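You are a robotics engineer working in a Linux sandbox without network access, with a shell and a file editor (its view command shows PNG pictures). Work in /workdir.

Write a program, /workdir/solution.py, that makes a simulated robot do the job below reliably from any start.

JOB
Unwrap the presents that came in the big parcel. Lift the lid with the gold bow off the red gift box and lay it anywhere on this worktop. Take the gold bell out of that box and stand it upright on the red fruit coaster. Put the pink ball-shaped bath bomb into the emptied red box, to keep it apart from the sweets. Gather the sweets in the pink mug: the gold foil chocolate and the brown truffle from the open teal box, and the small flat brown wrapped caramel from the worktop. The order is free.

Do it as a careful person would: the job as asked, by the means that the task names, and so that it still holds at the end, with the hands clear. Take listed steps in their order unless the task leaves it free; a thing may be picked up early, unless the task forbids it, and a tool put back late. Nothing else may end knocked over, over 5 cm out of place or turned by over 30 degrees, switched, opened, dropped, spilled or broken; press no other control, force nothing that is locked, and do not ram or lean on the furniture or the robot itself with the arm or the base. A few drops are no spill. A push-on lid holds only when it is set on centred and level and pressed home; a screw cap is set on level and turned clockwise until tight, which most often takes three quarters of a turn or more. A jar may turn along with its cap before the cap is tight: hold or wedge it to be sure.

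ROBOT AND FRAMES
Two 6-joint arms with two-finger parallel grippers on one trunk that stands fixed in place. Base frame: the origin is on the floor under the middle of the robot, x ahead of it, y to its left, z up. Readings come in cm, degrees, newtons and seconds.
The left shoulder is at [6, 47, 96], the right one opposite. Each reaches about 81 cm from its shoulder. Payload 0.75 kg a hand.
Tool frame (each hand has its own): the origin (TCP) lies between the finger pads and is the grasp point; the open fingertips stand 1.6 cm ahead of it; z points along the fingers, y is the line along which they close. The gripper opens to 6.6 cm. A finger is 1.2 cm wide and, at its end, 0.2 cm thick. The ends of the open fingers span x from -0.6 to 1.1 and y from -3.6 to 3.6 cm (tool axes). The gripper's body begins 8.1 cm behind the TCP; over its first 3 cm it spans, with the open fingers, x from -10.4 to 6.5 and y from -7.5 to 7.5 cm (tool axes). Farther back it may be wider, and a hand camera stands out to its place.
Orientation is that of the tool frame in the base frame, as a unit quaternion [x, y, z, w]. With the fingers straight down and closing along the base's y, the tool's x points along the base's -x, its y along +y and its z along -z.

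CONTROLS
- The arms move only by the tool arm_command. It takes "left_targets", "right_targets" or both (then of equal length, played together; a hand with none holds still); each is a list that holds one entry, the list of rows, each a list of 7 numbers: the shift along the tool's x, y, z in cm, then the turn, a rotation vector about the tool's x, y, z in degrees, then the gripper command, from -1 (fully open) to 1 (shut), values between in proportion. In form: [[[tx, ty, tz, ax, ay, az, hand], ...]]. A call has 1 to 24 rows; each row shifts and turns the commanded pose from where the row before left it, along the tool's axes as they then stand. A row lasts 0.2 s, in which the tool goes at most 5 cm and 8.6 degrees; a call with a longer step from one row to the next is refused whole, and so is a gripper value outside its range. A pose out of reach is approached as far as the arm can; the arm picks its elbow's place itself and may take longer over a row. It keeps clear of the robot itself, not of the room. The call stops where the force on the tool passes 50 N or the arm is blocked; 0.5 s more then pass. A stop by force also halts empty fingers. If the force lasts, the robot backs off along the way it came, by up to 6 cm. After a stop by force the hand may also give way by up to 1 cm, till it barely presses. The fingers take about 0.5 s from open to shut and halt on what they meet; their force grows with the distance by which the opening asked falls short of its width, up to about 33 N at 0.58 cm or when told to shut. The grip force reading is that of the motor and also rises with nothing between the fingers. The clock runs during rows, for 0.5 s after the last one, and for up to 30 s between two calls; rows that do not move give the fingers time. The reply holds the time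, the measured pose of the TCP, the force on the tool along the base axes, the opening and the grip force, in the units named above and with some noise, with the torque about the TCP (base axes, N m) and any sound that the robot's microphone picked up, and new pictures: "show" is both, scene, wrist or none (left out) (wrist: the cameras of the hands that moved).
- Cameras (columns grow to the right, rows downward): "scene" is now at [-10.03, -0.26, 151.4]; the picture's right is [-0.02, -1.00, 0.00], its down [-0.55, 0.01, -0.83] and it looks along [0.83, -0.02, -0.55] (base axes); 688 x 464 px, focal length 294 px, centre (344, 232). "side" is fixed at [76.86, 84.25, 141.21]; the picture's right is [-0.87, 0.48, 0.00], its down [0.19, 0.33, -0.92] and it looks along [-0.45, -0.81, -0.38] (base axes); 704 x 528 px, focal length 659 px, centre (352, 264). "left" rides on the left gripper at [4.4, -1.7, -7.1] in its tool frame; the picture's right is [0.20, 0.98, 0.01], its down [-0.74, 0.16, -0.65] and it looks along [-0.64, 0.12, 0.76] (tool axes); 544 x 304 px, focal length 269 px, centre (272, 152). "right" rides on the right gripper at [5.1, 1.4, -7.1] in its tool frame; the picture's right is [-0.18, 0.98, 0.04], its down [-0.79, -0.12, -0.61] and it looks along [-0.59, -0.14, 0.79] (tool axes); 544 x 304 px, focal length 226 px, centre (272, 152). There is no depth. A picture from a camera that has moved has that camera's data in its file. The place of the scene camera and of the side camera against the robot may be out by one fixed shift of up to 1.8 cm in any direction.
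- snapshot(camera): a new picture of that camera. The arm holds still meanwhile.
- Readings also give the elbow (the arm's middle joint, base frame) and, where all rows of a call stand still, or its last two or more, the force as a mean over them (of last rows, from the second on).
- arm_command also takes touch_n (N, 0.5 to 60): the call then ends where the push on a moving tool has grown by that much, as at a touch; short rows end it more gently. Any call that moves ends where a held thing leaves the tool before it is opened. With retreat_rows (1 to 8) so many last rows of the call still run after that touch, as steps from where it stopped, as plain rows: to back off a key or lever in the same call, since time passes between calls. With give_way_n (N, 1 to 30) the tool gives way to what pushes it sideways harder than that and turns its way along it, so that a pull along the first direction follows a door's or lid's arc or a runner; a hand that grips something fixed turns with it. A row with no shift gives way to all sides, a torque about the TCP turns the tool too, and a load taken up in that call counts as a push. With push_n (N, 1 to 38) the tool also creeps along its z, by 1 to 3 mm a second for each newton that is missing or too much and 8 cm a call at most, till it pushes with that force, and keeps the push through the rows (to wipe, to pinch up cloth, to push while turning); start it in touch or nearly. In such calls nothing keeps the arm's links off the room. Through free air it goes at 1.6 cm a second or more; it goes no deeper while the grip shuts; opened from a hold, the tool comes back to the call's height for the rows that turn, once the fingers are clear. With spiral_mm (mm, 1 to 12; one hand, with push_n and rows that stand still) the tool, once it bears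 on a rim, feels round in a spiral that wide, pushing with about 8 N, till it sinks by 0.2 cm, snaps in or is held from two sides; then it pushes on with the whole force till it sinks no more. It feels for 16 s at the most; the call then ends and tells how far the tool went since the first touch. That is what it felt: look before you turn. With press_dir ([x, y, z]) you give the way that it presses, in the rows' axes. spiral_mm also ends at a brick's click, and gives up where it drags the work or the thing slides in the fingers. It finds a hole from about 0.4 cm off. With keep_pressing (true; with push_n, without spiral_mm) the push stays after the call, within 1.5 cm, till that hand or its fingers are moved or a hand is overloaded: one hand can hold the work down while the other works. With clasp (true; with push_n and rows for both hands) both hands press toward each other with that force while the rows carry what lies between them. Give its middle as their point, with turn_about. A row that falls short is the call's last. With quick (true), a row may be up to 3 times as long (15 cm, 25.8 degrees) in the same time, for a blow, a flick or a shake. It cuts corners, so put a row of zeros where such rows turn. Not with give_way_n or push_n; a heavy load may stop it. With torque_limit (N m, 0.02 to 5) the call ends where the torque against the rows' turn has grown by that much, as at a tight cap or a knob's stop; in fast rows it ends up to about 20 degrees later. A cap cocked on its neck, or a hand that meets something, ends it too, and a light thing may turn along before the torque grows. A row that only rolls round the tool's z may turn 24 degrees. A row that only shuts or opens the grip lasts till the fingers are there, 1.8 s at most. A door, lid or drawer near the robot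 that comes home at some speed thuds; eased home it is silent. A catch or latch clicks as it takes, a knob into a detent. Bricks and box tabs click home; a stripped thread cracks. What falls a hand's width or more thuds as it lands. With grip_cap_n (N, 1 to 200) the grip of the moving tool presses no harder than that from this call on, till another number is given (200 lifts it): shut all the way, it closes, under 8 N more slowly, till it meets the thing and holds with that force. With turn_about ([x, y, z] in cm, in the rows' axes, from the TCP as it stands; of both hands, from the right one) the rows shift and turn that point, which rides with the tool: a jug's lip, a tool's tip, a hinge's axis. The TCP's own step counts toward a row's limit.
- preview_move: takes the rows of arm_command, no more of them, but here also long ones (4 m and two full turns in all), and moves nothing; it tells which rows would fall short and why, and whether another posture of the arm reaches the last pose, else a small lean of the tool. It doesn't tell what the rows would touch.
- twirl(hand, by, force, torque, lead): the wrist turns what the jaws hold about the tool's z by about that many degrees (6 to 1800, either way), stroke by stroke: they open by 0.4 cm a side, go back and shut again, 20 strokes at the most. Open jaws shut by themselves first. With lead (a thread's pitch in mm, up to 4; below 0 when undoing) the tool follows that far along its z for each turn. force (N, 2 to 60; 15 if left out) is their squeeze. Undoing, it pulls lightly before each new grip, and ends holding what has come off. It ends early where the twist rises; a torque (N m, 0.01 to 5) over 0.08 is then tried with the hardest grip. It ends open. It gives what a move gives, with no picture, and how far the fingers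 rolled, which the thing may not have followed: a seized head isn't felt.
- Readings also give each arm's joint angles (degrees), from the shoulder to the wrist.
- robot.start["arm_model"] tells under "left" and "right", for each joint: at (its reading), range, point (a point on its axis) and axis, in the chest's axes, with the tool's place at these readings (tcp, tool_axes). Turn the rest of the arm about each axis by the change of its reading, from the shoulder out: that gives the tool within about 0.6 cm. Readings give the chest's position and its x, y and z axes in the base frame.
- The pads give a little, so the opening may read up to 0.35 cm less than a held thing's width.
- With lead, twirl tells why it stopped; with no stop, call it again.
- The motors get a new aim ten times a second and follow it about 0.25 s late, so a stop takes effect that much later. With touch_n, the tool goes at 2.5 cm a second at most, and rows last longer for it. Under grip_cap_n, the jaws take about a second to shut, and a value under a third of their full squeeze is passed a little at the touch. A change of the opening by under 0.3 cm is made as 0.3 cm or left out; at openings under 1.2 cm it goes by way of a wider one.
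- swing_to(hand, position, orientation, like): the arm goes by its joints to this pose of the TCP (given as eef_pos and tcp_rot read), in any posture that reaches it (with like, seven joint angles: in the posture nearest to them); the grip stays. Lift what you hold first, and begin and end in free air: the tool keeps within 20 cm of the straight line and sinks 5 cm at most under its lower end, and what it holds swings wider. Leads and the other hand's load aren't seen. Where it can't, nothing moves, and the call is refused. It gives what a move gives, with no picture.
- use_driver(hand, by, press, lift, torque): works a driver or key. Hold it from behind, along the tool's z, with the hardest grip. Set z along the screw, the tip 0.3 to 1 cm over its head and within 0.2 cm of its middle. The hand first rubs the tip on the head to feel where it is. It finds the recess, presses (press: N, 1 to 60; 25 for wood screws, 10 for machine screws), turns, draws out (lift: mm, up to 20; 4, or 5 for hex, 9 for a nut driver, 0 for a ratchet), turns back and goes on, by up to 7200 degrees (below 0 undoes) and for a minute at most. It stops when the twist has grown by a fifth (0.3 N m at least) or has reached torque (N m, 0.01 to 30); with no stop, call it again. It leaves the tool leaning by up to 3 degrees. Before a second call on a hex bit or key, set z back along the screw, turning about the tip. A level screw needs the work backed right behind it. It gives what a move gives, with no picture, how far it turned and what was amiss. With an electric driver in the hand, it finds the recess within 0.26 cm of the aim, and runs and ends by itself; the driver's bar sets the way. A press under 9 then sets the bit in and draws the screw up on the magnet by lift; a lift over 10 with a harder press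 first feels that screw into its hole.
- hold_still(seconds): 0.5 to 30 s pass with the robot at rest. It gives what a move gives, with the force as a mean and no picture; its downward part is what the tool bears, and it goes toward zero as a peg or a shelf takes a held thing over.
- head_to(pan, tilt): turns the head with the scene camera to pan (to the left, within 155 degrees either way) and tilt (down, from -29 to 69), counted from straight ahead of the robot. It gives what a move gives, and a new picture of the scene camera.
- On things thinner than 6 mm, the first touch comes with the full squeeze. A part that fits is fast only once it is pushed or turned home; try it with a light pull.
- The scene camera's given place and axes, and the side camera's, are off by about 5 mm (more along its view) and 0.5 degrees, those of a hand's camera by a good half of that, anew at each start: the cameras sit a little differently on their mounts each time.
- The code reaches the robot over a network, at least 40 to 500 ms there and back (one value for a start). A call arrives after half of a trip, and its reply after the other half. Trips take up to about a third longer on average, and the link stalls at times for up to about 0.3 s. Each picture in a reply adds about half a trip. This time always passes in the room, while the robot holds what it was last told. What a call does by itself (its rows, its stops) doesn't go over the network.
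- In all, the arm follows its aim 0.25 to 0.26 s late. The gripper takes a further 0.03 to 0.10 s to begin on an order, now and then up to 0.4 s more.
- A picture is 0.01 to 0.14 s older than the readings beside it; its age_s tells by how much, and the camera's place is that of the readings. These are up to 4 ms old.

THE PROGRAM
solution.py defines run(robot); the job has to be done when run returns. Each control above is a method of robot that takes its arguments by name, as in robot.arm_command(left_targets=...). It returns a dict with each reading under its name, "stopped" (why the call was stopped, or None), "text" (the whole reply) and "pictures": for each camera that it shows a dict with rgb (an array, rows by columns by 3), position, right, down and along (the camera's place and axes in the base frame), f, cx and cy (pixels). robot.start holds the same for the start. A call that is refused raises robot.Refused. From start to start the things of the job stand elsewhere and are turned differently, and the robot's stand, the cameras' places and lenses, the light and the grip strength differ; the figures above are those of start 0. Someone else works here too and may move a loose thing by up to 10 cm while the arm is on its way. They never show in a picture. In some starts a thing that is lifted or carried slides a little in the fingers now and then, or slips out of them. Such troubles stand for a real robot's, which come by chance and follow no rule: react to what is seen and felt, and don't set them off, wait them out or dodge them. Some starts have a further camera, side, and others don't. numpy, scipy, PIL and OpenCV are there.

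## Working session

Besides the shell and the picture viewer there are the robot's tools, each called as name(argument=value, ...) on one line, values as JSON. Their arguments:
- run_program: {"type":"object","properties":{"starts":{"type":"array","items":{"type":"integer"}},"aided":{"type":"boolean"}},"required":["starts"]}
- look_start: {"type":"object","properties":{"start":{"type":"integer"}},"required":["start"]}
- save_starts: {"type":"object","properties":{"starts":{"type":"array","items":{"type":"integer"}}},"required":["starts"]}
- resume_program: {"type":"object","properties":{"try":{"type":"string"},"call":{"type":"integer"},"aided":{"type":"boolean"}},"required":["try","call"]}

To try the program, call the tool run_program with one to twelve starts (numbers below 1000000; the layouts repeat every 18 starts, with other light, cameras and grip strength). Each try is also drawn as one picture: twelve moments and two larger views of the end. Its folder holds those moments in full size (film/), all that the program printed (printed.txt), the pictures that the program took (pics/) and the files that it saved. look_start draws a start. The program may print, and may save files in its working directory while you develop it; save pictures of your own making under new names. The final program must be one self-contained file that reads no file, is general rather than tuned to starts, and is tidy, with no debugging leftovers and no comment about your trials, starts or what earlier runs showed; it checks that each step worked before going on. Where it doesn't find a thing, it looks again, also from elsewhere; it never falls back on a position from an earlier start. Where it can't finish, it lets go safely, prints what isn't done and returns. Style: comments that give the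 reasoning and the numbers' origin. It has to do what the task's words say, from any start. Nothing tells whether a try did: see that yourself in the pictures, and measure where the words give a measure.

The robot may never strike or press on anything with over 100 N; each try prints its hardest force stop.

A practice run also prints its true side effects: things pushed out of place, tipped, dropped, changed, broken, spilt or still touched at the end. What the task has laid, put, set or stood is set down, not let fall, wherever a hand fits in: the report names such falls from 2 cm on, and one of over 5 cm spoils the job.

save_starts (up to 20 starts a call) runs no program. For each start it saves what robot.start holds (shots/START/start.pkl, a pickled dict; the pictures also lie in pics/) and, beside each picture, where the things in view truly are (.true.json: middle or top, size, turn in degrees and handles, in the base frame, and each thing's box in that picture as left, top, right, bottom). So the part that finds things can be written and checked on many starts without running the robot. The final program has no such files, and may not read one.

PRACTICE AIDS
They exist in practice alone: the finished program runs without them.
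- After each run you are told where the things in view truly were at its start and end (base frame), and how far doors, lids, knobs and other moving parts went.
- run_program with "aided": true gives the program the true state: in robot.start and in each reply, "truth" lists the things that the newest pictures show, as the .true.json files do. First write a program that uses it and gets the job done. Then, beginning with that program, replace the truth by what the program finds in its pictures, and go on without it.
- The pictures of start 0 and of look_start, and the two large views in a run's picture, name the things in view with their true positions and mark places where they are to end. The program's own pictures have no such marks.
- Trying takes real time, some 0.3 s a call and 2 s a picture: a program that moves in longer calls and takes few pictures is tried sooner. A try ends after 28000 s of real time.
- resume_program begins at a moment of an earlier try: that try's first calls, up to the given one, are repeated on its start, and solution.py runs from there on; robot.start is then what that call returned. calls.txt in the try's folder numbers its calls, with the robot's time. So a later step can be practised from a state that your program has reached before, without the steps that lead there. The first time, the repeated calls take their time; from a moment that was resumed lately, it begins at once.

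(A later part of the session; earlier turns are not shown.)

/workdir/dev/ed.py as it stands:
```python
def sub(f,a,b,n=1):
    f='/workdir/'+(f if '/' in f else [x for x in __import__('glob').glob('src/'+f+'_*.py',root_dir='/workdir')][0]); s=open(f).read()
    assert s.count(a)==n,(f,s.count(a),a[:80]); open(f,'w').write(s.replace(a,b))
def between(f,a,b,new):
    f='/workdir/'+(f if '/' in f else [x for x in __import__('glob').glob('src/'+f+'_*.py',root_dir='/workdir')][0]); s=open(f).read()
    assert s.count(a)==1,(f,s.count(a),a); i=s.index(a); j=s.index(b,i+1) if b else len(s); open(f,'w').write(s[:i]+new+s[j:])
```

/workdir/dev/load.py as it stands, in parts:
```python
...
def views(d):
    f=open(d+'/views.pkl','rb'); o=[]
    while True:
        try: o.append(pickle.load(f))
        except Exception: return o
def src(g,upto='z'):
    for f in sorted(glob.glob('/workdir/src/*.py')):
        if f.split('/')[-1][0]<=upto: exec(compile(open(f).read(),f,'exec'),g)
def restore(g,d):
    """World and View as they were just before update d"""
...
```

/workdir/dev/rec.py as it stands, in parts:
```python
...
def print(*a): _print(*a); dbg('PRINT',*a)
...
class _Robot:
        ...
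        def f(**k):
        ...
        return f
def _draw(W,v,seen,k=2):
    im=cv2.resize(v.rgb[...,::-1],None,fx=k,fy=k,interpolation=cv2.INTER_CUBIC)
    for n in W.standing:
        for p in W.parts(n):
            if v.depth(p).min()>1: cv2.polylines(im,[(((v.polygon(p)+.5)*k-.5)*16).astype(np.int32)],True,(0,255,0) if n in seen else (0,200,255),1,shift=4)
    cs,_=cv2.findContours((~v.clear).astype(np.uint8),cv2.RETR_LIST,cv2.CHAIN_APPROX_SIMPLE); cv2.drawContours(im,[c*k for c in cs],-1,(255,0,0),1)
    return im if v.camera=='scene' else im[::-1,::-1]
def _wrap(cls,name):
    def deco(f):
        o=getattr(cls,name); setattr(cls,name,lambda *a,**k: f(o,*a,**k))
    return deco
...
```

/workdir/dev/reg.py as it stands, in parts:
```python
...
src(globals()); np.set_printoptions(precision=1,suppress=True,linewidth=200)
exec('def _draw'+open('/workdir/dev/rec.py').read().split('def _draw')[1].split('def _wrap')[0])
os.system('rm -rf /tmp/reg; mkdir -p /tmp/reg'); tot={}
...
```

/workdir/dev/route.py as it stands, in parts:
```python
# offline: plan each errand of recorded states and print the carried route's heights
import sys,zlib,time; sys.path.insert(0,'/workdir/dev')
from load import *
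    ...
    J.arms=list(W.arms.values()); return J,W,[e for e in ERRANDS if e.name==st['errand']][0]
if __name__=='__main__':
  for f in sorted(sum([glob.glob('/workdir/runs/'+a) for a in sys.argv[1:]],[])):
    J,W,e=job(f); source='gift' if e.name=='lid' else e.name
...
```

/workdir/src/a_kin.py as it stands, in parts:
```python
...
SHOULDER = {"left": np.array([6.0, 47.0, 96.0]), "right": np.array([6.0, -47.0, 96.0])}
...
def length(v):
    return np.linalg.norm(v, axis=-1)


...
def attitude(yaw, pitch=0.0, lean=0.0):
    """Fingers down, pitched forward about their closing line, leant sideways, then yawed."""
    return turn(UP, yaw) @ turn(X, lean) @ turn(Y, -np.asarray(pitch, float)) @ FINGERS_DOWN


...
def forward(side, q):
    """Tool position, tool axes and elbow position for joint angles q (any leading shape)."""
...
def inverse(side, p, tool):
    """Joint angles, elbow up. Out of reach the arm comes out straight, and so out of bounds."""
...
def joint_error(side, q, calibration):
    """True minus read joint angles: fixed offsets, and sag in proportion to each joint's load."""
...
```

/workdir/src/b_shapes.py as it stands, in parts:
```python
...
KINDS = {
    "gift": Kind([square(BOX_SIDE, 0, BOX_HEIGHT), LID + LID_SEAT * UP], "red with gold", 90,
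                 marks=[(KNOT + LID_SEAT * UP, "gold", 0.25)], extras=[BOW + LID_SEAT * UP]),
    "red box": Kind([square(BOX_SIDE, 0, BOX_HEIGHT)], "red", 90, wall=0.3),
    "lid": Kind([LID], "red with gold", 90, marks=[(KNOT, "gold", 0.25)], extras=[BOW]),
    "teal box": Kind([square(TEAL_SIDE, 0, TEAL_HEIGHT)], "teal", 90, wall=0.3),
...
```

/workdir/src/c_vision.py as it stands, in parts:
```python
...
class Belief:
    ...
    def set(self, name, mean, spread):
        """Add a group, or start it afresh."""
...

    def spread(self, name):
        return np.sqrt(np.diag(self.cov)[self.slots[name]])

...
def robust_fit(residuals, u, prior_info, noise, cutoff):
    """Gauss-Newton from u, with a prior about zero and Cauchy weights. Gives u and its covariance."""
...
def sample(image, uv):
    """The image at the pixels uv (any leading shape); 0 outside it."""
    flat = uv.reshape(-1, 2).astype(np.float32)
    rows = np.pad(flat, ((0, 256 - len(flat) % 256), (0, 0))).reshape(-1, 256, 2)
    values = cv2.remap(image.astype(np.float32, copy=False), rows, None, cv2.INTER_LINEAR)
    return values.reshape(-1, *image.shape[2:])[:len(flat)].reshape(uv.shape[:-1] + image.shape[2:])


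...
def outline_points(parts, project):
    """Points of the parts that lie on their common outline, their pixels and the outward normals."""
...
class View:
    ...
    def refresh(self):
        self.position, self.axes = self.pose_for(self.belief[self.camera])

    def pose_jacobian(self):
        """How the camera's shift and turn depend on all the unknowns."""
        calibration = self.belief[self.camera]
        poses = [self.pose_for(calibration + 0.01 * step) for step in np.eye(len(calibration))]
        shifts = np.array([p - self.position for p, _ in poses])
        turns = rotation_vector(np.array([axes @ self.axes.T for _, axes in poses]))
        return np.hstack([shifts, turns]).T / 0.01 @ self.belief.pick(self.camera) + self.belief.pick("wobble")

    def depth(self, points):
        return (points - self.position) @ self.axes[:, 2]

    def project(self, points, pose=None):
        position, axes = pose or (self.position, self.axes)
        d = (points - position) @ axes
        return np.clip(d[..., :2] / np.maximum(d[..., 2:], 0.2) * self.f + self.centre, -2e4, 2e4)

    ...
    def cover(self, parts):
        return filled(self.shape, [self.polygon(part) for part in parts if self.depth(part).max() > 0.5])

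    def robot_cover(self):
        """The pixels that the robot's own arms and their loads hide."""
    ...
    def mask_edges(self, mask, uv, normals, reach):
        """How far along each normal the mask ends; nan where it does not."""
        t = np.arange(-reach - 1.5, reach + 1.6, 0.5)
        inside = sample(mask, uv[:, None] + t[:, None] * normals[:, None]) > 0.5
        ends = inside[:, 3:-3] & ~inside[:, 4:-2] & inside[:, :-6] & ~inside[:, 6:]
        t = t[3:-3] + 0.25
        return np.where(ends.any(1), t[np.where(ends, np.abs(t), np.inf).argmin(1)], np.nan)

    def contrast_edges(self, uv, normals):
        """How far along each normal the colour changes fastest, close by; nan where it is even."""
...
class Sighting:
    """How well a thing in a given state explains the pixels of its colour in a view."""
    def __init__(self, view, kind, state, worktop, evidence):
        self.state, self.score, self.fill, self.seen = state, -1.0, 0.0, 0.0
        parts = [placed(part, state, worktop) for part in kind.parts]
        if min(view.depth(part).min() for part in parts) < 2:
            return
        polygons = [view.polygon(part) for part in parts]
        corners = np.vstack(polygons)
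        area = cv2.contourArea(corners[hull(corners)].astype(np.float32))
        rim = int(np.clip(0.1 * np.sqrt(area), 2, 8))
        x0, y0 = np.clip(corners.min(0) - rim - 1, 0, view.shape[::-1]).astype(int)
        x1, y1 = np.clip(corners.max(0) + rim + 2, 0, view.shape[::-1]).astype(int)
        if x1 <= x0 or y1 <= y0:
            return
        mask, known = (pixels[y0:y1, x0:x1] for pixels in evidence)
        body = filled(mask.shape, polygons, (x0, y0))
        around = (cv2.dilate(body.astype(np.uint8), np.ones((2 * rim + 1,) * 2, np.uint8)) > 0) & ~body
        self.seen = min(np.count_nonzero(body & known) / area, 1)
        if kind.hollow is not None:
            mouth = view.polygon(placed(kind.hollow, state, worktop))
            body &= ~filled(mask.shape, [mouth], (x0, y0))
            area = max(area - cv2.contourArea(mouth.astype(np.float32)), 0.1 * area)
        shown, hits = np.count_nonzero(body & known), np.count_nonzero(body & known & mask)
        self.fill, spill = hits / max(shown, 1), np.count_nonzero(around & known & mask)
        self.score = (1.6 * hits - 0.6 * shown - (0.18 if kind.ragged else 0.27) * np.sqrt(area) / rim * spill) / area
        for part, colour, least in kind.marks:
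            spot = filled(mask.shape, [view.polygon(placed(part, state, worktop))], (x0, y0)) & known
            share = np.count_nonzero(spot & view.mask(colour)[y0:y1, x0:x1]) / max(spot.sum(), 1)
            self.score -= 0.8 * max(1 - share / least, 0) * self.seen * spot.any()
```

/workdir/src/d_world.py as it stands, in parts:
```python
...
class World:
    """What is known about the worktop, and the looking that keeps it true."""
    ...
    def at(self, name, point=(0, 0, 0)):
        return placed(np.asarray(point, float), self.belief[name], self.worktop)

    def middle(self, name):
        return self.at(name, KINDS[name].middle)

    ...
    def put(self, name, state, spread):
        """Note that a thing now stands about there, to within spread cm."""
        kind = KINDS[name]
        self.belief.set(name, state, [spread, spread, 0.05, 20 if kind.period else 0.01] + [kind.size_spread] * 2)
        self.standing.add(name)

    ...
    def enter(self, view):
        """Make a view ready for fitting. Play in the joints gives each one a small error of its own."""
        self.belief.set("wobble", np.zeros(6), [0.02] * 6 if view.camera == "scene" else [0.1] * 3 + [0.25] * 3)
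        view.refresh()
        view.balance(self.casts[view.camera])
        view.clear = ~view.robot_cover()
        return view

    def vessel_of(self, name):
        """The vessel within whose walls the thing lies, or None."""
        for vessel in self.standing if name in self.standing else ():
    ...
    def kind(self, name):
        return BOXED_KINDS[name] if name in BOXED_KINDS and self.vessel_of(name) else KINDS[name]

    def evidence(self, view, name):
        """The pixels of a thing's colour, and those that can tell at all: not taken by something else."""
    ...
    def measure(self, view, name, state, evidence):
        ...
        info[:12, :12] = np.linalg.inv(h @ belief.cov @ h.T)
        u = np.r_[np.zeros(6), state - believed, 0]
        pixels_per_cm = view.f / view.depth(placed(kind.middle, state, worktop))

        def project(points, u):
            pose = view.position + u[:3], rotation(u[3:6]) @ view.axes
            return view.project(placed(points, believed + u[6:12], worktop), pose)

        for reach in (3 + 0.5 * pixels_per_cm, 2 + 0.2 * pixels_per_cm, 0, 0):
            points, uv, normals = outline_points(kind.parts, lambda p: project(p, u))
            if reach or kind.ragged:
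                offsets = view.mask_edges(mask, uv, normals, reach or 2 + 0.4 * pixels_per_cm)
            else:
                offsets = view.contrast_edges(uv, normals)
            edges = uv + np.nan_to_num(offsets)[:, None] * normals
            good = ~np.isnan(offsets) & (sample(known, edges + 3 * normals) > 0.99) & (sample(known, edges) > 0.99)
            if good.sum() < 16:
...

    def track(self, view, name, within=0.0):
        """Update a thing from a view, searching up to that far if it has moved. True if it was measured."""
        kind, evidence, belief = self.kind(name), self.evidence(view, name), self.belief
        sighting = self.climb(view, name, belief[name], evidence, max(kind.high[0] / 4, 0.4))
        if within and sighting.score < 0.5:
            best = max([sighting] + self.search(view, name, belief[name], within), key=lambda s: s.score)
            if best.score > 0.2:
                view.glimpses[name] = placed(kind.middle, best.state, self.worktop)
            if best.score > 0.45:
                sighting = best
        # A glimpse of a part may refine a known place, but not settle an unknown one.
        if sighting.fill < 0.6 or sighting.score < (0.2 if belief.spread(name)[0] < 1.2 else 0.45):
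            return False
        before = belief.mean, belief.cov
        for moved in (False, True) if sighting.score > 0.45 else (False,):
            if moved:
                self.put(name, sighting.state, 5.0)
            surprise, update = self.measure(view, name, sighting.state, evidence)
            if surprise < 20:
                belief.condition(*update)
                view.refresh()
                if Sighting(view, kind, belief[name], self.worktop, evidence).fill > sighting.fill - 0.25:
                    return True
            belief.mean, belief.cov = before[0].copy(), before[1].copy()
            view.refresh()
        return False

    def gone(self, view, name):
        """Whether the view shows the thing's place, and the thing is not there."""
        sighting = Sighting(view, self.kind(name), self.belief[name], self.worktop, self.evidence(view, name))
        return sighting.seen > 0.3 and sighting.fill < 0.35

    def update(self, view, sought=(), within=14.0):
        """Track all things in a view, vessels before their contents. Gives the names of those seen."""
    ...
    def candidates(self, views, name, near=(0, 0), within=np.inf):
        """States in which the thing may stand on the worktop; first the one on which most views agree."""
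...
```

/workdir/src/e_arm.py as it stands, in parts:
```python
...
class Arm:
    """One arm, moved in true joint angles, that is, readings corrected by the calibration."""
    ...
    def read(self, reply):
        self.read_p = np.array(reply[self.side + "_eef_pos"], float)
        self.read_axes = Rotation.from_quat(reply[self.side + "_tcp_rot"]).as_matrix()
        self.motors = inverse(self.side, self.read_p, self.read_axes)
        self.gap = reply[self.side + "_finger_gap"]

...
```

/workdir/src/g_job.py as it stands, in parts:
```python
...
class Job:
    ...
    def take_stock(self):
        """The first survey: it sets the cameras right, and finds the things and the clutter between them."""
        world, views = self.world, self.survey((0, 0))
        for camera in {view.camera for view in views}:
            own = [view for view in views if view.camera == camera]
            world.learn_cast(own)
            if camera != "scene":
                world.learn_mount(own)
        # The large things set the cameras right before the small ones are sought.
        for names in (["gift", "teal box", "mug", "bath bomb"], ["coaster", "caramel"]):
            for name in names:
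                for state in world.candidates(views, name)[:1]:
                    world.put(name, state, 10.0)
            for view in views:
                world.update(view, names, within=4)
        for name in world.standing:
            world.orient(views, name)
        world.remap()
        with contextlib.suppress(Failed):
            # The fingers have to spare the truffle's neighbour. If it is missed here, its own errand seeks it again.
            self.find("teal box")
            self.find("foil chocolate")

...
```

View /tmp/m.png

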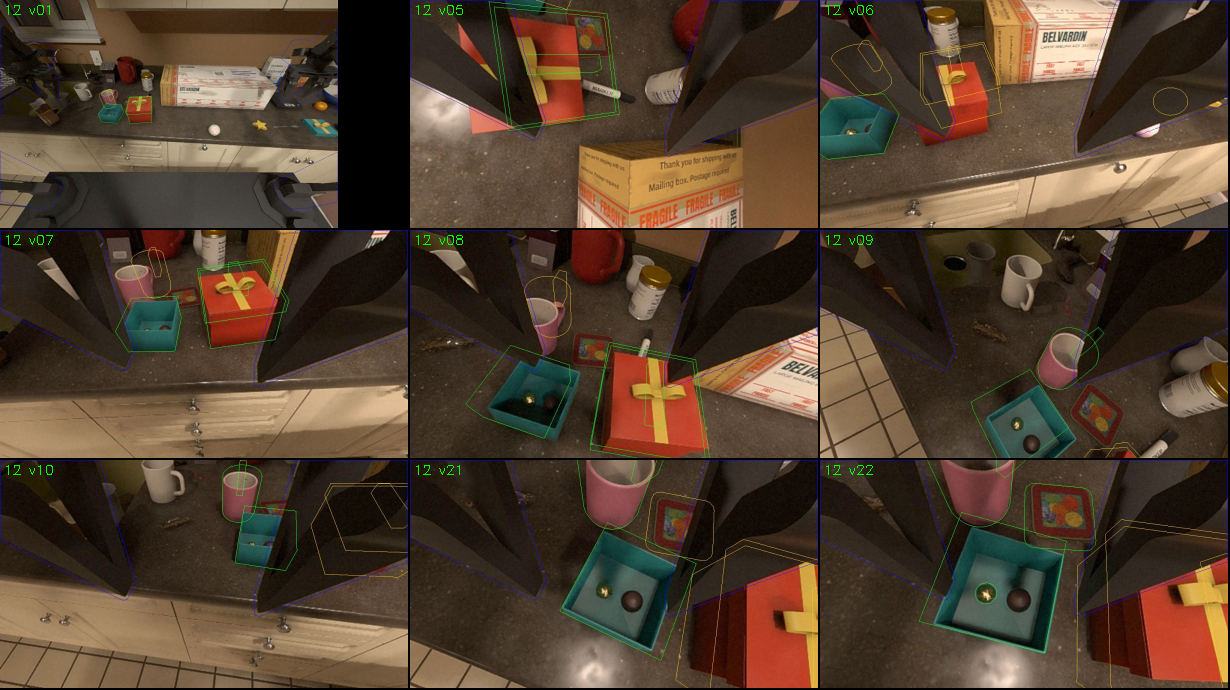

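```bash
cd /workdir && cat > dev/stock.py <<'E'
# offline replay of the first survey; stock.py [-v] run globs
import sys,os,time; sys.path.insert(0,'/workdir/dev')
os.environ['OMP_NUM_THREADS']=os.environ['OPENBLAS_NUM_THREADS']='1'
from load import *
src(globals()); np.set_printoptions(precision=1,suppress=True,linewidth=200); cv2.setNumThreads(1)
exec('def _draw'+open('/workdir/dev/rec.py').read().split('def _draw')[1].split('def _wrap')[0])
VERB='-v' in sys.argv; os.makedirs('/tmp/st',exist_ok=True)
def fresh(V):
    vs=[restore(globals(),d)[1] for d in V[:10]]; W0=restore(globals(),V[9])[0]
    A=Arm.__init__; Arm.__init__=lambda *a:None; J=Job(None); Arm.__init__=A; W=J.world; W.arms=W0.arms
    for v in vs: v.belief=W.belief; v.masks={}; v.refresh()
    for a in W.arms.values(): a.belief=W.belief
    J.survey=lambda s:vs; J.find=lambda n:None
    return J,W,vs
def one(r):
    V=views(r); J,W,vs=fresh(V); t=time.time()
    if VERB:
        m=World.measure
        def mm(W,v,n,st,ev):
            x=m(W,v,n,st,ev); s=Sighting(v,W.kind(n),st,W.worktop,ev)
            print(vs.index(v)+1,v.camera[0],n[:4],'s%.2f f%.2f seen%.2f'%(s.score,s.fill,s.seen),'chi %.0f'%x[0],x[1][1][[3,4,5,6,7,9]] if x[1] else '',getattr(W,'note','')); return x
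        World.measure=mm
    J.take_stock()
    if VERB:
        for i,v in enumerate(vs): cv2.imwrite(f'/tmp/st/v{i+1:02}.jpg',_draw(W,W.enter(v),W.standing))
    T=V[0]['T']; names=[n for n in KINDS if n in W.standing]; k=lambda n:n.replace('gift','red box')
    e={n:W.at(n)-T[k(n)][:3] for n in names if k(n) in T}; off=np.median(list(e.values()),0) if e else 0
    b=V[-1]['belief']; o=[]
    for s in SHOULDER:
        q=inverse(s,SHOULDER[s]*[1,.5,1]+[40,0,0],attitude(0,10)); f=lambda c:forward(s,q+joint_error(s,q,c))[0]
        o.append(f(W.belief[s])-f(b['mean'][b['slots'][s]]))
    return f"{r.split('/')[-1]} {time.time()-t:.0f}s n{len(names)} off {off} "+' '.join(f'{n[:4]} {length(x-off):.1f}' for n,x in e.items())+f' tcp {o[0]} {o[1]}'
if __name__=='__main__':
    R=sorted(sum([glob.glob('/workdir/runs/'+a) for a in sys.argv[1:] if a[0]!='-'],[]))
    import multiprocessing as mp
    for x in (map if VERB else mp.Pool().imap)(one,R): print(x)
E
nproc; python dev/stock.py -v 018_start12 | head -28; python dev/stock.py '015_*' '018_*'
```

```text
2
1 s gift s0.87 f0.99 seen1.00 chi 1 [-0.1  0.1 -0.  -2.  -0.6  4.7] 
1 s teal s0.95 f0.98 seen1.00 chi 0 [ 0.  -0.   0.   3.  -1.4 -6.4] 
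1 s bath s0.86 f0.98 seen1.00 chi 0 [-0.   0.   0.   0.2 -2.1 -0. ] 
3 r bath s0.82 f0.98 seen0.96 chi 1 [-1.6 -1.1 -1.9 -0.1  0.4  0. ] 
4 r bath s0.86 f0.98 seen1.00 chi 1 [ 0.4  0.8 -1.6  0.2  0.2 -0. ] 
5 l gift s0.21 f0.62 seen0.88 chi 7 [ 4.2  3.2 -3.6 -0.9 -0.1  0.7] 
6 l gift s0.31 f0.75 seen0.51 chi 53 [-0.1 -8.6  0.8  1.3  1.5  0.1] 
6 l teal s0.66 f0.92 seen0.76 chi 30 [ 1.9 -5.1 -2.7  0.8  1.5  0.2] 
6 l teal s0.66 f0.92 seen0.76 chi 5 [ 2.1 -2.1  1.8  1.9  3.4  1.1] 
7 l gift s0.60 f0.83 seen0.91 chi 40 [-3.6 -5.7 -1.2  1.7 -0.8  0.7] 
7 l gift s0.60 f0.83 seen0.91 chi 0 [ 0.1  0.   0.   0.1 -0.3  0.6] 
7 l teal s0.75 f0.88 seen0.94 chi 1 [-0.1 -0.1  0.7 -0.5  0.1  0.8] 
8 l gift s0.62 f0.85 seen0.90 chi 1 [ 0.2 -0.4 -0.5  0.3 -0.6 -0.5] 
8 l teal s0.81 f0.90 seen0.96 chi 2 [-0.2 -0.3  0.  -0.2 -0.2  0.6] 
9 l teal s0.71 f0.91 seen0.83 chi 0 [ 0.   0.  -0.   0.1 -0.2 -0.1] 
9 l mug s0.85 f0.94 seen0.76 chi 0 [-0.1 -0.1 -0.1 -4.2  0.2 -0. ] 
10 l teal s0.44 f0.85 seen0.59 chi 7 [ 0.8 -0.9  1.   0.2 -0.   1.3] 
10 l mug s0.72 f0.93 seen0.91 chi inf  
10 l mug s0.72 f0.93 seen0.91 chi 0 [-0.  -0.  -0.   0.2 -0.3 -0. ] 
1 s gift s0.87 f0.99 seen0.93 chi inf [ 0.   0.2  0.2  0.4 -0.1  0.6] 
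1 s gift s0.87 f0.99 seen0.93 chi 0 [-0.1  0.   0.  -0.1  0.2  0.9] 
1 s teal s0.96 f0.98 seen1.00 chi inf [-0.1  0.5  0.9  0.3 -0.9 -1. ] 
1 s teal s0.96 f0.98 seen1.00 chi 0 [ 0.  -0.   0.  -0.1  0.   1.2] 
1 s mug s0.32 f0.99 seen0.82 chi inf  
1 s bath s0.85 f0.99 seen1.00 chi 0 [-0.  0. -0. -0. -0. -0.] 
3 r bath s0.86 f0.99 seen0.98 chi 0 [ 0.  -0.1 -0.   0.  -0.   0. ] 
4 r gift s0.33 f0.86 seen0.45 chi 1 [-0.2 -0.   0.7  0.1  0.2 -0.2] 
4 r bath s0.87 f0.98 seen1.00 chi 0 [-0. -0. -0.  0. -0.  0.] 
015_start0 8s n6 off [-0.8  0.4  0.3] gift 0.1 mug 0.2 coas 0.0 bath 0.2 cara 0.4 tcp [-0.1 -0.1  0.3] [ 0.3 -0.4  0.1]
015_start10 8s n6 off 0  tcp [ 0.  -0.1  0.3] [0.2 0.  0.4]
015_start11 8s n6 off [-0.7  0.3  0.3] gift 0.0 teal 0.1 mug 0.2 coas 0.0 bath 0.1 cara 0.0 tcp [ 0.1 -0.2  0.4] [ 0.1 -0.   0.4]
015_start2 8s n6 off [-0.6  0.2  0.5] gift 0.1 teal 0.1 mug 0.3 coas 0.1 bath 0.3 cara 0.4 tcp [ 0.1 -0.2  0.3] [0.1 0.2 0.3]
015_start3 8s n6 off [-1.  -0.   0.5] gift 0.1 teal 0.1 mug 0.2 coas 0.3 bath 0.3 cara 0.1 tcp [ 0.1 -0.2  0.5] [ 0.8 -0.8  0.3]
015_start5 8s n6 off [-0.4 -0.5  0.1] gift 0.1 mug 0.0 coas 0.4 bath 0.6 cara 0.3 tcp [-0.2  0.1 -0.1] [ 0.  -0.  -0.1]
015_start6 8s n6 off [0.3 0.1 0.3] gift 0.0 teal 0.0 mug 0.3 coas 0.2 bath 0.4 cara 1.0 tcp [-0.1 -0.2  0.1] [ 0.4 -0.5 -0.6]
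015_start7 8s n6 off [ 0.1 -0.   0.3] gift 0.1 teal 0.1 mug 0.1 coas 0.3 bath 0.2 cara 0.2 tcp [-0.  -0.3  0.2] [-0.1  0.2  0.3]
018_start1 8s n6 off [-0.3 -0.   0.4] gift 0.1 teal 0.2 mug 0.1 coas 0.4 bath 0.3 cara 0.5 tcp [-0.1 -0.2  0.3] [-0.1  0.5  0.3]
018_start12 8s n6 off [-2.8  3.3  0.5] gift 0.4 teal 0.4 mug 2.6 coas 1.2 bath 5.1 cara 38.6 tcp [ 0.3  0.6 -0.9] [ 0.8 -0.  -0.6]
018_start13 8s n6 off 0  tcp [ 0.  -0.1  0.2] [0.1 0.  0.2]
018_start14 8s n6 off [ 0.7 -0.   0. ] gift 0.0 teal 0.0 mug 0.1 coas 0.0 bath 0.2 cara 0.1 tcp [0.3 0.1 0.2] [ 0.2 -0.3  0. ]
018_start15 9s n6 off [ 0.1  0.1 -0. ] gift 0.0 teal 0.1 mug 0.2 coas 0.0 bath 0.0 cara 0.3 tcp [ 0.1  0.3 -0. ] [-0.   0.  -0.3]
018_start16 9s n6 off [-0.2 -0.2 -0. ] gift 0.1 teal 0.1 mug 0.3 coas 0.0 bath 0.1 cara 0.6 tcp [ 0.  -0.2  0. ] [ 0.2 -0.1  0.3]
018_start17 9s n6 off [-0.5  0.3  0.1] gift 0.1 teal 0.1 mug 0.2 coas 0.1 bath 0.1 cara 49.3 tcp [ 0.   0.  -0.1] [ 0. -0. -0.]
018_start4 9s n5 off 0  tcp [-0.1 -0.   0.1] [-0.1  0.1  0.3]
018_start8 8s n6 off [-0.3 -0.1  0. ] gift 0.0 teal 0.1 mug 0.0 coas 0.2 bath 0.3 cara 0.2 tcp [-0.3 -0.3  0.1] [ 0.4 -0.4 -0.3]
018_start9 9s n6 off [ 0.3  0.1 -0. ] gift 0.1 teal 0.3 mug 0.1 coas 0.2 bath 0.5 cara 50.3 tcp [0.1 0.1 0.1] [-0.  -0.   0.4]
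```

```bash
cd /workdir && cat > /tmp/e.py <<'E'
from ed import *
sub('c','''    def spread(self, name):
''','''    def saved(self):
        return self.mean.copy(), self.cov.copy()

    def restore(self, saved):
        self.mean, self.cov = (part.copy() for part in saved)

    def spread(self, name):
''')
sub('d','''        view.clear = ~view.robot_cover()
        return view
''','''        view.clear = ~view.robot_cover()
        turns = view.pose_jacobian()[3:]
        view.spread = np.sqrt(np.diag(turns @ self.belief.cov @ turns.T).max())
        return view
''')
sub('d','''        # A glimpse of a part may refine a known place, but not settle an unknown one.
        if sighting.fill < 0.6 or sighting.score < (0.2 if belief.spread(name)[0] < 1.2 else 0.45):
            return False
        before = belief.mean, belief.cov
''','''        # A glimpse of a part may refine what is known, but not settle an unknown place or camera.
        known = belief.spread(name)[0] < 1.2 and view.spread < 0.7
        if sighting.fill < 0.6 or sighting.score < (0.2 if known else 0.45):
            return False
        before = belief.saved()
''')
sub('d','''            belief.mean, belief.cov = before[0].copy(), before[1].copy()
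''','''            belief.restore(before)
''')
sub('d','''    def gone(self, view, name):
        """Whether the view shows the thing's place, and the thing is not there."""
        sighting = Sighting(view, self.kind(name), self.belief[name], self.worktop, self.evidence(view, name))
        return sighting.seen > 0.3 and sighting.fill < 0.35
''','''    def as_believed(self, view, name):
        return Sighting(view, self.kind(name), self.belief[name], self.worktop, self.evidence(view, name))

    def gone(self, view, name):
        """Whether the view shows the thing's place, and the thing is not there."""
        sighting = self.as_believed(view, name)
        return sighting.seen > 0.3 and sighting.fill < 0.35

    def calibrate(self, views):
        """Fit the cameras and the things to the first views.

        One bad fit early on would spoil all later ones, so the views are taken in several orders,
        and the outcome is kept that explains them best.
        """
        start, outcomes, random = self.belief.saved(), [], np.random.default_rng(0)
        names = [name for name in KINDS if name in self.standing]
        for _ in range(5):
            self.belief.restore(start)
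            for view in map(self.enter, [views[0], *random.permutation(views[1:])]):
                for name in names:
                    self.track(view, name, 4)
            score = sum(max(self.as_believed(view, name).score, 0) for view in map(self.enter, views) for name in names)
            outcomes.append((score, self.belief.saved()))
        self.belief.restore(max(outcomes, key=lambda outcome: outcome[0])[1])
''')
between('g','''        # The large things set the cameras right''','''        for name in world.standing:
            world.orient''','''        for name in ("gift", "teal box", "mug", "bath bomb", "coaster", "caramel"):
            if name == "coaster":
                # The large things set the cameras right before the small ones are sought.
                world.calibrate(views)
            for state in world.candidates(views, name)[:1]:
                world.put(name, state, 10.0)
        for view in views:
            world.update(view, world.standing, within=4)
''')
E
PYTHONPATH=dev python /tmp/e.py; sed -i 's/^    J.take_stock()$/    sc=[]; mx=max\n    def mx2(*a,**k):\n        if k and type(a[0][0])==tuple: sc.extend(round(x[0],1) for x in a[0])\n        return __builtins__.max(*a,**k)\n    globals()["max"]=mx2; J.take_stock()/; s/ tcp {o\[0\]} {o\[1\]}/ tcp {length(o[0]):.1f} {length(o[1]):.1f} {np.array(sc)}/' dev/stock.py; python dev/stock.py '015_*' '018_*'
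```

```text
015_start0 16s n6 off [-0.8  0.4  0.3] gift 0.1 mug 0.2 coas 0.0 bath 0.2 cara 0.4 tcp 0.3 0.5 [ 9.9  9.9  9.8 10.   9.8]
015_start10 16s n6 off 0  tcp 0.3 0.8 [12.  10.8 10.6 11.  11.1]
015_start11 17s n6 off [-0.7  0.3  0.3] gift 0.0 teal 0.1 mug 0.2 coas 0.0 bath 0.2 cara 0.0 tcp 0.4 0.4 [12.8 12.8 12.8 12.8 12.8]
015_start2 16s n6 off [-0.4  0.2  0.4] gift 0.1 teal 0.1 mug 0.3 coas 0.1 bath 0.3 cara 0.4 tcp 0.3 0.3 [13.1 10.2 13.  11.7 12.2]
015_start3 16s n6 off [-1.1 -0.   0.5] gift 0.1 teal 0.1 mug 0.2 coas 0.3 bath 0.3 cara 0.1 tcp 0.5 1.1 [11.9 11.8  9.7 11.8 11.6]
015_start5 16s n6 off [-0.3 -0.5  0.2] gift 0.1 mug 0.0 coas 0.5 bath 0.7 cara 0.3 tcp 0.2 0.1 [10.6 10.7 10.4 10.6 10.5]
015_start6 17s n6 off [0.3 0.1 0.3] gift 0.0 teal 0.0 mug 0.3 coas 0.2 bath 0.4 cara 1.0 tcp 0.3 0.8 [11.7 11.7 11.6 11.7 11.7]
015_start7 17s n6 off [ 0.1 -0.   0.4] gift 0.1 teal 0.1 mug 0.1 coas 0.4 bath 0.3 cara 0.5 tcp 0.4 0.4 [11.4 11.4 11.4 11.4 11.4]
018_start1 17s n6 off [ 0.3  0.  -0.2] gift 0.0 teal 0.1 mug 0.1 coas 0.2 bath 0.3 cara 0.4 tcp 0.3 0.5 [11.1 11.1 10.7 11.1 11.1]
018_start12 17s n6 off [-0.2  0.5  0. ] gift 0.1 teal 0.1 mug 0.1 coas 0.1 bath 0.9 cara 0.5 tcp 1.8 1.4 [13.7 13.7 13.6 13.7 13.7]
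018_start13 16s n6 off 0  tcp 0.3 0.3 [13.5 12.3 12.3 13.5 13.6]
018_start14 16s n6 off [0.7 0.  0. ] gift 0.0 teal 0.0 mug 0.1 coas 0.0 bath 0.3 cara 0.1 tcp 0.3 0.7 [10.9 10.8 10.6 10.7 10.9]
018_start15 16s n6 off [0.2 0.4 0. ] gift 0.1 teal 0.0 mug 0.2 coas 0.0 bath 0.2 cara 0.3 tcp 0.6 0.5 [15.1 15.1 15.1 15.1 15.1]
018_start16 17s n6 off [-0.3 -0.5 -0.2] gift 0.1 teal 0.2 mug 0.3 coas 0.1 bath 0.3 cara 0.8 tcp 0.4 0.5 [8.9 8.8 8.9 8.9 9. ]
018_start17 17s n6 off [-0.5  0.2  0.1] gift 0.0 teal 0.1 mug 0.2 coas 0.2 bath 0.2 cara 0.3 tcp 0.1 0.1 [10.9 10.9 10.9 10.8 10.8]
018_start4 15s n5 off 0  tcp 0.1 0.9 [8.2 8.1 8.2 8.2 8.2]
018_start8 17s n6 off [-0.3 -0.   0. ] gift 0.0 teal 0.1 mug 0.0 coas 0.2 bath 0.3 cara 0.2 tcp 0.5 0.7 [11.7 11.6 11.7 11.7 11.6]
018_start9 17s n6 off [0.1 0.3 0.6] gift 0.3 teal 0.5 mug 0.5 coas 0.7 bath 0.4 cara 50.8 tcp 0.9 1.1 [11.4 11.5 11.3  8.3 10.7]
```

```bash
cd /workdir && cat > /tmp/q.py <<'E'
import sys; sys.path.insert(0,'/workdir/dev'); R=sys.argv[1:]
from stock import *
import stock
def one(r):
    V=views('/workdir/runs/'+r); J,W,vs=fresh(V); rec=[]; tr=World.track; n0=[0]
    def t(W,v,n,*a):
        b=W.belief.saved(); sp=v.spread; x=tr(W,v,n,*a)
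        if x:
            k=W.kind(n); m,kn=W.evidence(v,n); ppc=v.f/v.depth(W.middle(n))
            pts,uv,nr=outline_points(k.parts,lambda p:v.project(W.at(n,p)))
            ok=(sample(kn,uv+3*nr)>.99)&(sample(kn,uv)>.99); o=v.mask_edges(m,uv,nr,1.5+.1*ppc); s=W.as_believed(v,n)
            rec.append((vs.index(v),n,uv[ok],ppc,(~np.isnan(o))[ok].mean(),ok.mean(),s.score,s.fill,s.seen,sp))
        return x
    World.track=t; J.take_stock(); World.track=tr
    if r!='018_start12':
        b=V[20]['belief']
        for n in b['slots']:
            if n in W.belief.slots: W.belief.mean[W.belief.slots[n]]=b['mean'][b['slots'][n]]
    out=[]; done=set()
    for i,n,uv,ppc,*f in rec:
        v=W.enter(vs[i]); c=v.cover([W.at(n,p) for p in KINDS[n].parts]); d=np.abs(ndimage.distance_transform_edt(c)-ndimage.distance_transform_edt(~c))-.5
        e=np.percentile(sample(d,uv),80)/ppc; out.append((r,i+1,n,e,*f))
        if e>.35 and n!='caramel' and (i,n) not in done:
            done.add((i,n)); im=np.ascontiguousarray((255*(v.rgb[...,::-1]/255.)**.7).astype(np.uint8)); im[W.evidence(v,n)[0]&(np.indices(v.shape).sum(0)%4==0)]=255
            for p in uv: cv2.circle(im,tuple(p.round().astype(int)),1,(0,255,0),-1)
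            cv2.imwrite(f'/tmp/st/b{r[9:]}_{i+1}{n[:3]}.jpg',im)
    return out
import multiprocessing as mp
os.system('rm -f /tmp/st/b*')
O=sum(mp.Pool().map(one,R),[]); pickle.dump(O,open('/tmp/O.pkl','wb'))
seen=set()
for o in O:
    if o[3]>.3 and o[2]!='caramel' and o[:3] not in seen: seen.add(o[:3]); print(o[0][9:],o[1],o[2][:4],'err %.2f agree %.2f vis %.2f s %.2f f %.2f seen %.2f sp %.1f'%o[3:])
for n in KINDS:
    g=np.array([o[4] for o in O if o[2]==n and o[3]<.25])
    if len(g): print(n,len(g),np.percentile(g*100,[1,5,15,50]))
E
python /tmp/q.py 018_start9 015_start2 015_start3 018_start13 015_start10 018_start1 018_start12 015_start5; ls /tmp/st/b*
```

```text
9 1 mug err 1.57 agree 0.55 vis 0.60 s 0.45 f 0.99 seen 0.73 sp 0.5
9 7 mug err 1.15 agree 0.61 vis 0.69 s 0.61 f 0.99 seen 0.82 sp 0.9
9 8 mug err 1.20 agree 0.33 vis 1.00 s 0.56 f 0.84 seen 1.00 sp 0.7
9 10 mug err 0.33 agree 0.56 vis 0.45 s 0.29 f 1.00 seen 0.41 sp 0.6
9 8 gift err 0.57 agree 0.46 vis 0.57 s 0.55 f 0.91 seen 0.64 sp 3.5
9 8 teal err 0.87 agree 0.36 vis 0.61 s 0.54 f 0.90 seen 0.74 sp 0.6
9 5 mug err 0.84 agree 0.39 vis 0.34 s 0.26 f 0.91 seen 0.24 sp 0.6
9 9 coas err 0.44 agree 1.00 vis 0.51 s 0.48 f 0.93 seen 0.54 sp 0.5
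2 1 mug err 1.96 agree 0.62 vis 0.67 s 0.46 f 0.97 seen 0.80 sp 0.5
2 5 mug err 0.37 agree 0.57 vis 0.36 s 0.39 f 1.00 seen 0.28 sp 0.8
2 8 teal err 1.75 agree 0.47 vis 0.69 s 0.57 f 0.82 seen 0.86 sp 3.1
2 5 gift err 0.51 agree 0.58 vis 0.74 s 0.43 f 0.67 seen 0.95 sp 0.7
2 5 coas err 0.45 agree 1.00 vis 1.00 s 0.93 f 0.93 seen 1.00 sp 0.5
3 8 mug err 3.47 agree 0.20 vis 0.88 s 0.52 f 0.79 seen 1.00 sp 0.8
13 1 mug err 2.03 agree 0.65 vis 0.62 s 0.38 f 0.98 seen 0.69 sp 0.5
13 7 mug err 1.37 agree 0.27 vis 0.66 s 0.27 f 0.90 seen 0.70 sp 1.0
13 8 mug err 1.89 agree 0.31 vis 0.80 s 0.37 f 0.70 seen 0.93 sp 0.8
13 10 mug err 1.88 agree 0.09 vis 0.80 s 0.20 f 0.80 seen 0.90 sp 0.6
13 9 teal err 0.41 agree 0.70 vis 0.59 s 0.63 f 0.96 seen 0.70 sp 0.7
10 1 mug err 1.71 agree 0.67 vis 0.69 s 0.49 f 0.88 seen 0.86 sp 0.5
10 7 mug err 1.56 agree 0.54 vis 0.84 s 0.60 f 0.86 seen 0.96 sp 1.1
10 10 mug err 0.69 agree 0.43 vis 0.70 s 0.70 f 0.91 seen 1.00 sp 0.9
1 10 teal err 2.48 agree 0.58 vis 0.38 s 0.47 f 0.89 seen 0.66 sp 3.5
1 8 mug err 0.31 agree 0.41 vis 0.90 s 0.40 f 1.00 seen 1.00 sp 0.6
1 1 coas err 0.54 agree 1.00 vis 1.00 s 0.95 f 0.91 seen 1.00 sp 0.4
1 5 coas err 0.61 agree 1.00 vis 1.00 s 0.94 f 0.94 seen 1.00 sp 0.6
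1 6 coas err 0.35 agree 1.00 vis 0.62 s 0.63 f 0.89 seen 0.76 sp 0.5
1 7 coas err 0.31 agree 1.00 vis 1.00 s 0.83 f 0.86 seen 1.00 sp 0.4
1 8 coas err 0.31 agree 1.00 vis 1.00 s 0.91 f 0.92 seen 1.00 sp 0.5
gift 166 [71.3 75.3 83.5 96.6]
teal box 201 [ 72.9  83.6  95.6 100. ]
mug 153 [33.7 40.6 46.9 55.4]
coaster 31 [ 91.6  98.1 100.  100. ]
bath bomb 145 [72.1 78.1 87.2 96.9]
caramel 19 [28.1 36.5 62.4 75. ]
/tmp/st/b10_10mug.jpg
/tmp/st/b10_1mug.jpg
/tmp/st/b10_7mug.jpg
/tmp/st/b13_10mug.jpg
/tmp/st/b13_1mug.jpg
/tmp/st/b13_7mug.jpg
/tmp/st/b13_8mug.jpg
/tmp/st/b13_9tea.jpg
/tmp/st/b1_10tea.jpg
/tmp/st/b1_1coa.jpg
/tmp/st/b1_5coa.jpg
/tmp/st/b2_1mug.jpg
/tmp/st/b2_5coa.jpg
/tmp/st/b2_5gif.jpg
/tmp/st/b2_5mug.jpg
/tmp/st/b2_8tea.jpg
/tmp/st/b3_8mug.jpg
/tmp/st/b9_1mug.jpg
/tmp/st/b9_5mug.jpg
/tmp/st/b9_7mug.jpg
/tmp/st/b9_8gif.jpg
/tmp/st/b9_8mug.jpg
/tmp/st/b9_8tea.jpg
/tmp/st/b9_9coa.jpg
```

```bash
cd /workdir && cat > /tmp/c.py <<'E'
import cv2,numpy as np,sys
ims=[]
for n in '9_1 9_7 9_8 3_8 13_1 13_7 13_8 13_10 10_1 10_7 2_1 9_5'.split():
    im=cv2.imread(f'/tmp/st/b{n}mug.jpg'); g=(im[...,1].astype(int)-im[...,0]>90)&(im[...,1].astype(int)-im[...,2]>90); p=np.argwhere(g)[:,::-1]
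    c=np.median(p,0); p=p[np.abs(p-c).max(1)<(25 if n.endswith('_1') else 90)]; c=(p.max(0)+p.min(0))/2; w=int(np.ptp(p,axis=0).max()*1.8)
    x=cv2.resize(cv2.getRectSubPix(im,(w,w),tuple(map(float,c))),(180,180)); ims.append(x if n.endswith('_1') else x[::-1,::-1])
cv2.imwrite('/tmp/m.png',np.vstack([np.hstack(ims[:6]),np.hstack(ims[6:])]))
E
python /tmp/c.py
```

```text
(no output)
```

View /tmp/m.png

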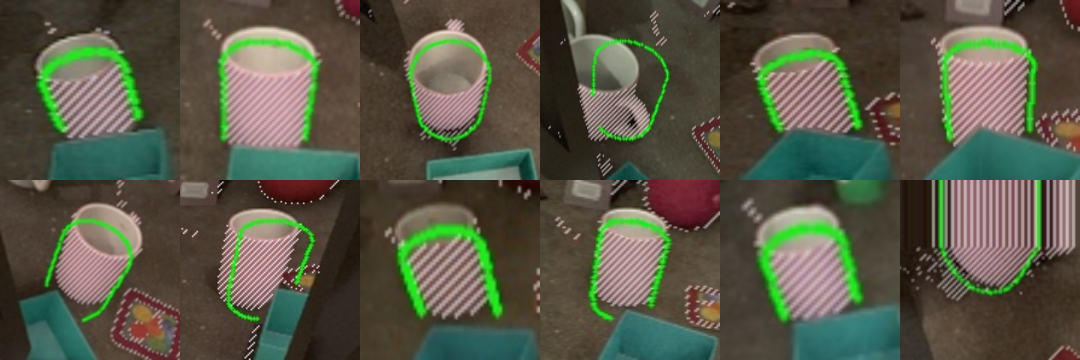

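```bash
cd /workdir && cat > /tmp/e.py <<'E'
from ed import *
between('d','''        for reach in (3 + 0.5 * pixels_per_cm''','''    def track(self''','''        def outline(u, coloured):
            """The outline where it can be seen. Around an opening, the colour ends at the near rim, not the far."""
            points, _, normals = outline_points(kind.parts, lambda p: project(p, u))
            if coloured and kind.hollow is not None:
                points[points[:, 2] > kind.high[2] - 0.01, :2] *= -1
            uv = project(points, u)
            shown = (sample(known, uv + 3 * normals) > 0.99) & (sample(known, uv) > 0.99)
            return points[shown], uv[shown], normals[shown], len(uv)

        for reach in (3 + 0.5 * pixels_per_cm, 2 + 0.2 * pixels_per_cm, 0, 0):
            points, uv, normals, count = outline(u, reach)
            if len(uv) < 16:
                return np.inf, None
            if reach or kind.ragged:
                offsets = view.mask_edges(mask, uv, normals, reach or 2 + 0.4 * pixels_per_cm)
            else:
                offsets = view.contrast_edges(uv, normals)
            edges = uv + np.nan_to_num(offsets)[:, None] * normals
            good = ~np.isnan(offsets) & (sample(known, edges + 3 * normals) > 0.99) & (sample(known, edges) > 0.99)
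            if good.sum() < 16:
                return np.inf, None
            points, edges, normals = points[good], edges[good], normals[good]
            # Errors run alike along an edge: a whole outline counts as 8 readings of 0.4 px and 0.5 mm.
            noise = np.hypot(0.4, (0.25 if kind.ragged else 0.05) * pixels_per_cm) * np.sqrt(count / 8)
            u, cov = robust_fit(lambda u: np.sum((project(points, u) - edges) * normals, 1) + u[12], u, info,
                                noise, max(3 if kind.ragged else 0.8, reach / 3))
        misses = np.abs(np.sum((project(points, u) - edges) * normals, 1) + u[12])
        fitting = np.median(misses) < 1 + (0.3 if kind.ragged else 0.06) * pixels_per_cm
        if fitting and not kind.small:
            # A speckled worktop has edges everywhere; a true outline also runs along the edge of the colour.
            _, uv, normals, _ = outline(u, True)
            fitting = len(uv) and np.isfinite(view.mask_edges(mask, uv, normals, 1.5 + 0.12 * pixels_per_cm)).mean() > 0.6
        return u @ info @ u if fitting else np.inf, (h, u[:12], cov[:12, :12])

''')
sub('c','''        around = (cv2.dilate(body.astype(np.uint8), np.ones((2 * rim + 1,) * 2, np.uint8)) > 0) & ~body
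''','')
sub('c','''        shown, hits = np.count''','''        around = (cv2.dilate(body.astype(np.uint8), np.ones((2 * rim + 1,) * 2, np.uint8)) > 0) & ~body
        shown, hits = np.count''')
E
python dev/reg.py '015_*' '018_start1' '018_start[89]' '018_start1[4567]' > /tmp/reg0.txt; PYTHONPATH=dev python /tmp/e.py
sed -i 's/            ok=(sample(kn,uv+3\*nr)/            if n=="mug": pts[pts[:,2]>9.59,:2]*=-1; uv=v.project(W.at(n,pts))\n            ok=(sample(kn,uv+3*nr)/' /tmp/q.py
python /tmp/q.py 018_start9 015_start2 015_start3 018_start13 015_start10 018_start1 018_start12 015_start5 | grep -v coas;  python dev/reg.py '015_*' '018_start1' '018_start[89]' '018_start1[4567]' > /tmp/reg1.txt; tail -n1 /tmp/reg0.txt /tmp/reg1.txt
```

```text
9 1 mug err 1.63 agree 0.86 vis 0.73 s 0.64 f 0.99 seen 0.91 sp 0.5
9 7 mug err 1.25 agree 0.85 vis 0.77 s 0.64 f 0.98 seen 0.94 sp 0.9
9 8 mug err 0.68 agree 0.65 vis 0.98 s 0.38 f 1.00 seen 1.00 sp 0.6
9 10 mug err 0.67 agree 0.86 vis 0.45 s 0.30 f 1.00 seen 0.42 sp 0.6
9 9 mug err 0.70 agree 0.80 vis 1.00 s 0.71 f 1.00 seen 1.00 sp 0.6
2 1 mug err 1.53 agree 0.85 vis 0.78 s 0.59 f 0.99 seen 1.00 sp 0.5
2 7 mug err 0.71 agree 0.77 vis 0.95 s 0.73 f 1.00 seen 1.00 sp 1.1
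2 8 mug err 0.75 agree 0.90 vis 1.00 s 0.64 f 1.00 seen 1.00 sp 0.8
2 10 mug err 0.50 agree 0.73 vis 0.53 s 0.49 f 1.00 seen 0.57 sp 0.7
2 9 mug err 0.98 agree 0.88 vis 1.00 s 0.65 f 1.00 seen 1.00 sp 0.6
2 5 mug err 0.38 agree 0.67 vis 0.48 s 0.36 f 1.00 seen 0.28 sp 0.6
3 7 mug err 0.61 agree 0.79 vis 1.00 s 0.69 f 0.99 seen 1.00 sp 1.0
3 10 mug err 0.62 agree 0.80 vis 1.00 s 0.62 f 1.00 seen 1.00 sp 0.6
3 9 mug err 0.71 agree 0.74 vis 1.00 s 0.46 f 1.00 seen 1.00 sp 0.7
3 1 mug err 1.07 agree 0.77 vis 0.92 s 0.73 f 0.99 seen 1.00 sp 0.4
13 1 mug err 1.48 agree 0.89 vis 0.74 s 0.58 f 1.00 seen 0.90 sp 0.5
13 7 mug err 1.30 agree 0.93 vis 0.77 s 0.58 f 1.00 seen 0.87 sp 1.0
13 8 mug err 0.82 agree 0.86 vis 0.94 s 0.73 f 1.00 seen 1.00 sp 0.7
13 10 mug err 0.92 agree 0.87 vis 0.90 s 0.72 f 1.00 seen 1.00 sp 0.6
10 7 mug err 0.74 agree 0.91 vis 0.92 s 0.76 f 1.00 seen 1.00 sp 1.1
10 8 mug err 1.36 agree 0.97 vis 0.76 s 0.76 f 1.00 seen 0.97 sp 0.9
10 10 mug err 1.87 agree 0.84 vis 0.60 s 0.65 f 1.00 seen 0.91 sp 0.7
10 9 mug err 0.72 agree 0.95 vis 0.61 s 0.65 f 1.00 seen 0.68 sp 0.7
10 1 mug err 1.12 agree 0.90 vis 0.84 s 0.72 f 1.00 seen 1.00 sp 0.4
1 6 mug err 3.19 agree 0.82 vis 0.57 s 0.63 f 1.00 seen 0.76 sp 3.5
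1 7 mug err 1.51 agree 0.82 vis 0.70 s 0.66 f 1.00 seen 0.93 sp 1.0
1 10 mug err 0.37 agree 0.90 vis 0.42 s 0.19 f 1.00 seen 0.30 sp 0.7
1 8 mug err 1.07 agree 0.82 vis 0.97 s 0.32 f 1.00 seen 1.00 sp 0.7
1 1 mug err 0.94 agree 0.77 vis 1.00 s 0.35 f 1.00 seen 1.00 sp 0.4
12 10 mug err 0.97 agree 0.95 vis 0.85 s 0.70 f 1.00 seen 0.97 sp 0.7
12 9 mug err 1.35 agree 0.87 vis 0.74 s 0.72 f 1.00 seen 0.83 sp 0.7
12 7 mug err 1.36 agree 0.85 vis 0.74 s 0.35 f 1.00 seen 0.82 sp 0.7
12 8 mug err 0.69 agree 0.74 vis 0.45 s 0.13 f 1.00 seen 0.46 sp 0.7
12 1 mug err 1.80 agree 0.68 vis 0.69 s 0.24 f 1.00 seen 0.83 sp 0.4
5 1 mug err 1.08 agree 0.83 vis 0.86 s 0.63 f 1.00 seen 1.00 sp 0.5
5 6 mug err 0.71 agree 0.81 vis 0.95 s 0.74 f 0.99 seen 1.00 sp 3.6
5 5 mug err 0.66 agree 0.73 vis 1.00 s 0.62 f 0.99 seen 1.00 sp 0.7
5 4 mug err 1.89 agree 0.83 vis 0.38 s 0.32 f 0.99 seen 0.46 sp 0.5
gift 169 [69.8 75.1 82.4 96.1]
teal box 211 [ 74.1  86.2  95.7 100. ]
mug 9 [86.3 86.6 87.2 87.5]
bath bomb 146 [73.2 79.6 86.8 96.9]
caramel 16 [57.6 61.1 65.8 79.7]
Still running in the background as job /tmp/bash_jobs.1000/262b4767c841 (pid 5739).
```

```bash
cd /workdir && sleep 100; tail -n1 /tmp/reg0.txt /tmp/reg1.txt; sed -i 's/            if n=="mug": pts/            uv0=uv\n            if n=="mug": pts/; s/n,uv\[ok\],ppc/n,uv0[ok],ppc/' /tmp/q.py; python /tmp/q.py 018_start9 015_start2 015_start3 018_start13 015_start10 018_start1 018_start12 015_start5 | grep -v coas; tail -n1 /tmp/reg0.txt /tmp/reg1.txt
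```

```text
==> /tmp/reg0.txt <==
{'teal box': [14, 0], 'foil chocolate': [77, 6], 'mug': [171, 23], 'truffle': [56, 3], 'caramel': [79, 37], 'gift': [56, 11], 'lid': [18, 1], 'coaster': [31, 7], 'bell': [75, 3], 'red box': [59, 5], 'bath bomb': [101, 14]}

==> /tmp/reg1.txt <==
2 5 mug err 0.36 agree 0.67 vis 0.48 s 0.36 f 1.00 seen 0.28 sp 0.6
gift 169 [69.8 75.1 82.4 96.1]
teal box 211 [ 74.1  86.2  95.7 100. ]
mug 168 [68.1 71.9 78.5 85.5]
bath bomb 146 [73.2 79.6 86.8 96.9]
caramel 16 [57.6 61.1 65.8 79.7]
==> /tmp/reg0.txt <==
{'teal box': [14, 0], 'foil chocolate': [77, 6], 'mug': [171, 23], 'truffle': [56, 3], 'caramel': [79, 37], 'gift': [56, 11], 'lid': [18, 1], 'coaster': [31, 7], 'bell': [75, 3], 'red box': [59, 5], 'bath bomb': [101, 14]}

==> /tmp/reg1.txt <==
{'teal box': [14, 0], 'foil chocolate': [77, 8], 'mug': [171, 26], 'truffle': [56, 4], 'caramel': [79, 37], 'gift': [56, 11], 'lid': [18, 1], 'coaster': [31, 7], 'bell': [75, 3], 'red box': [59, 5], 'bath bomb': [101, 14]}
```

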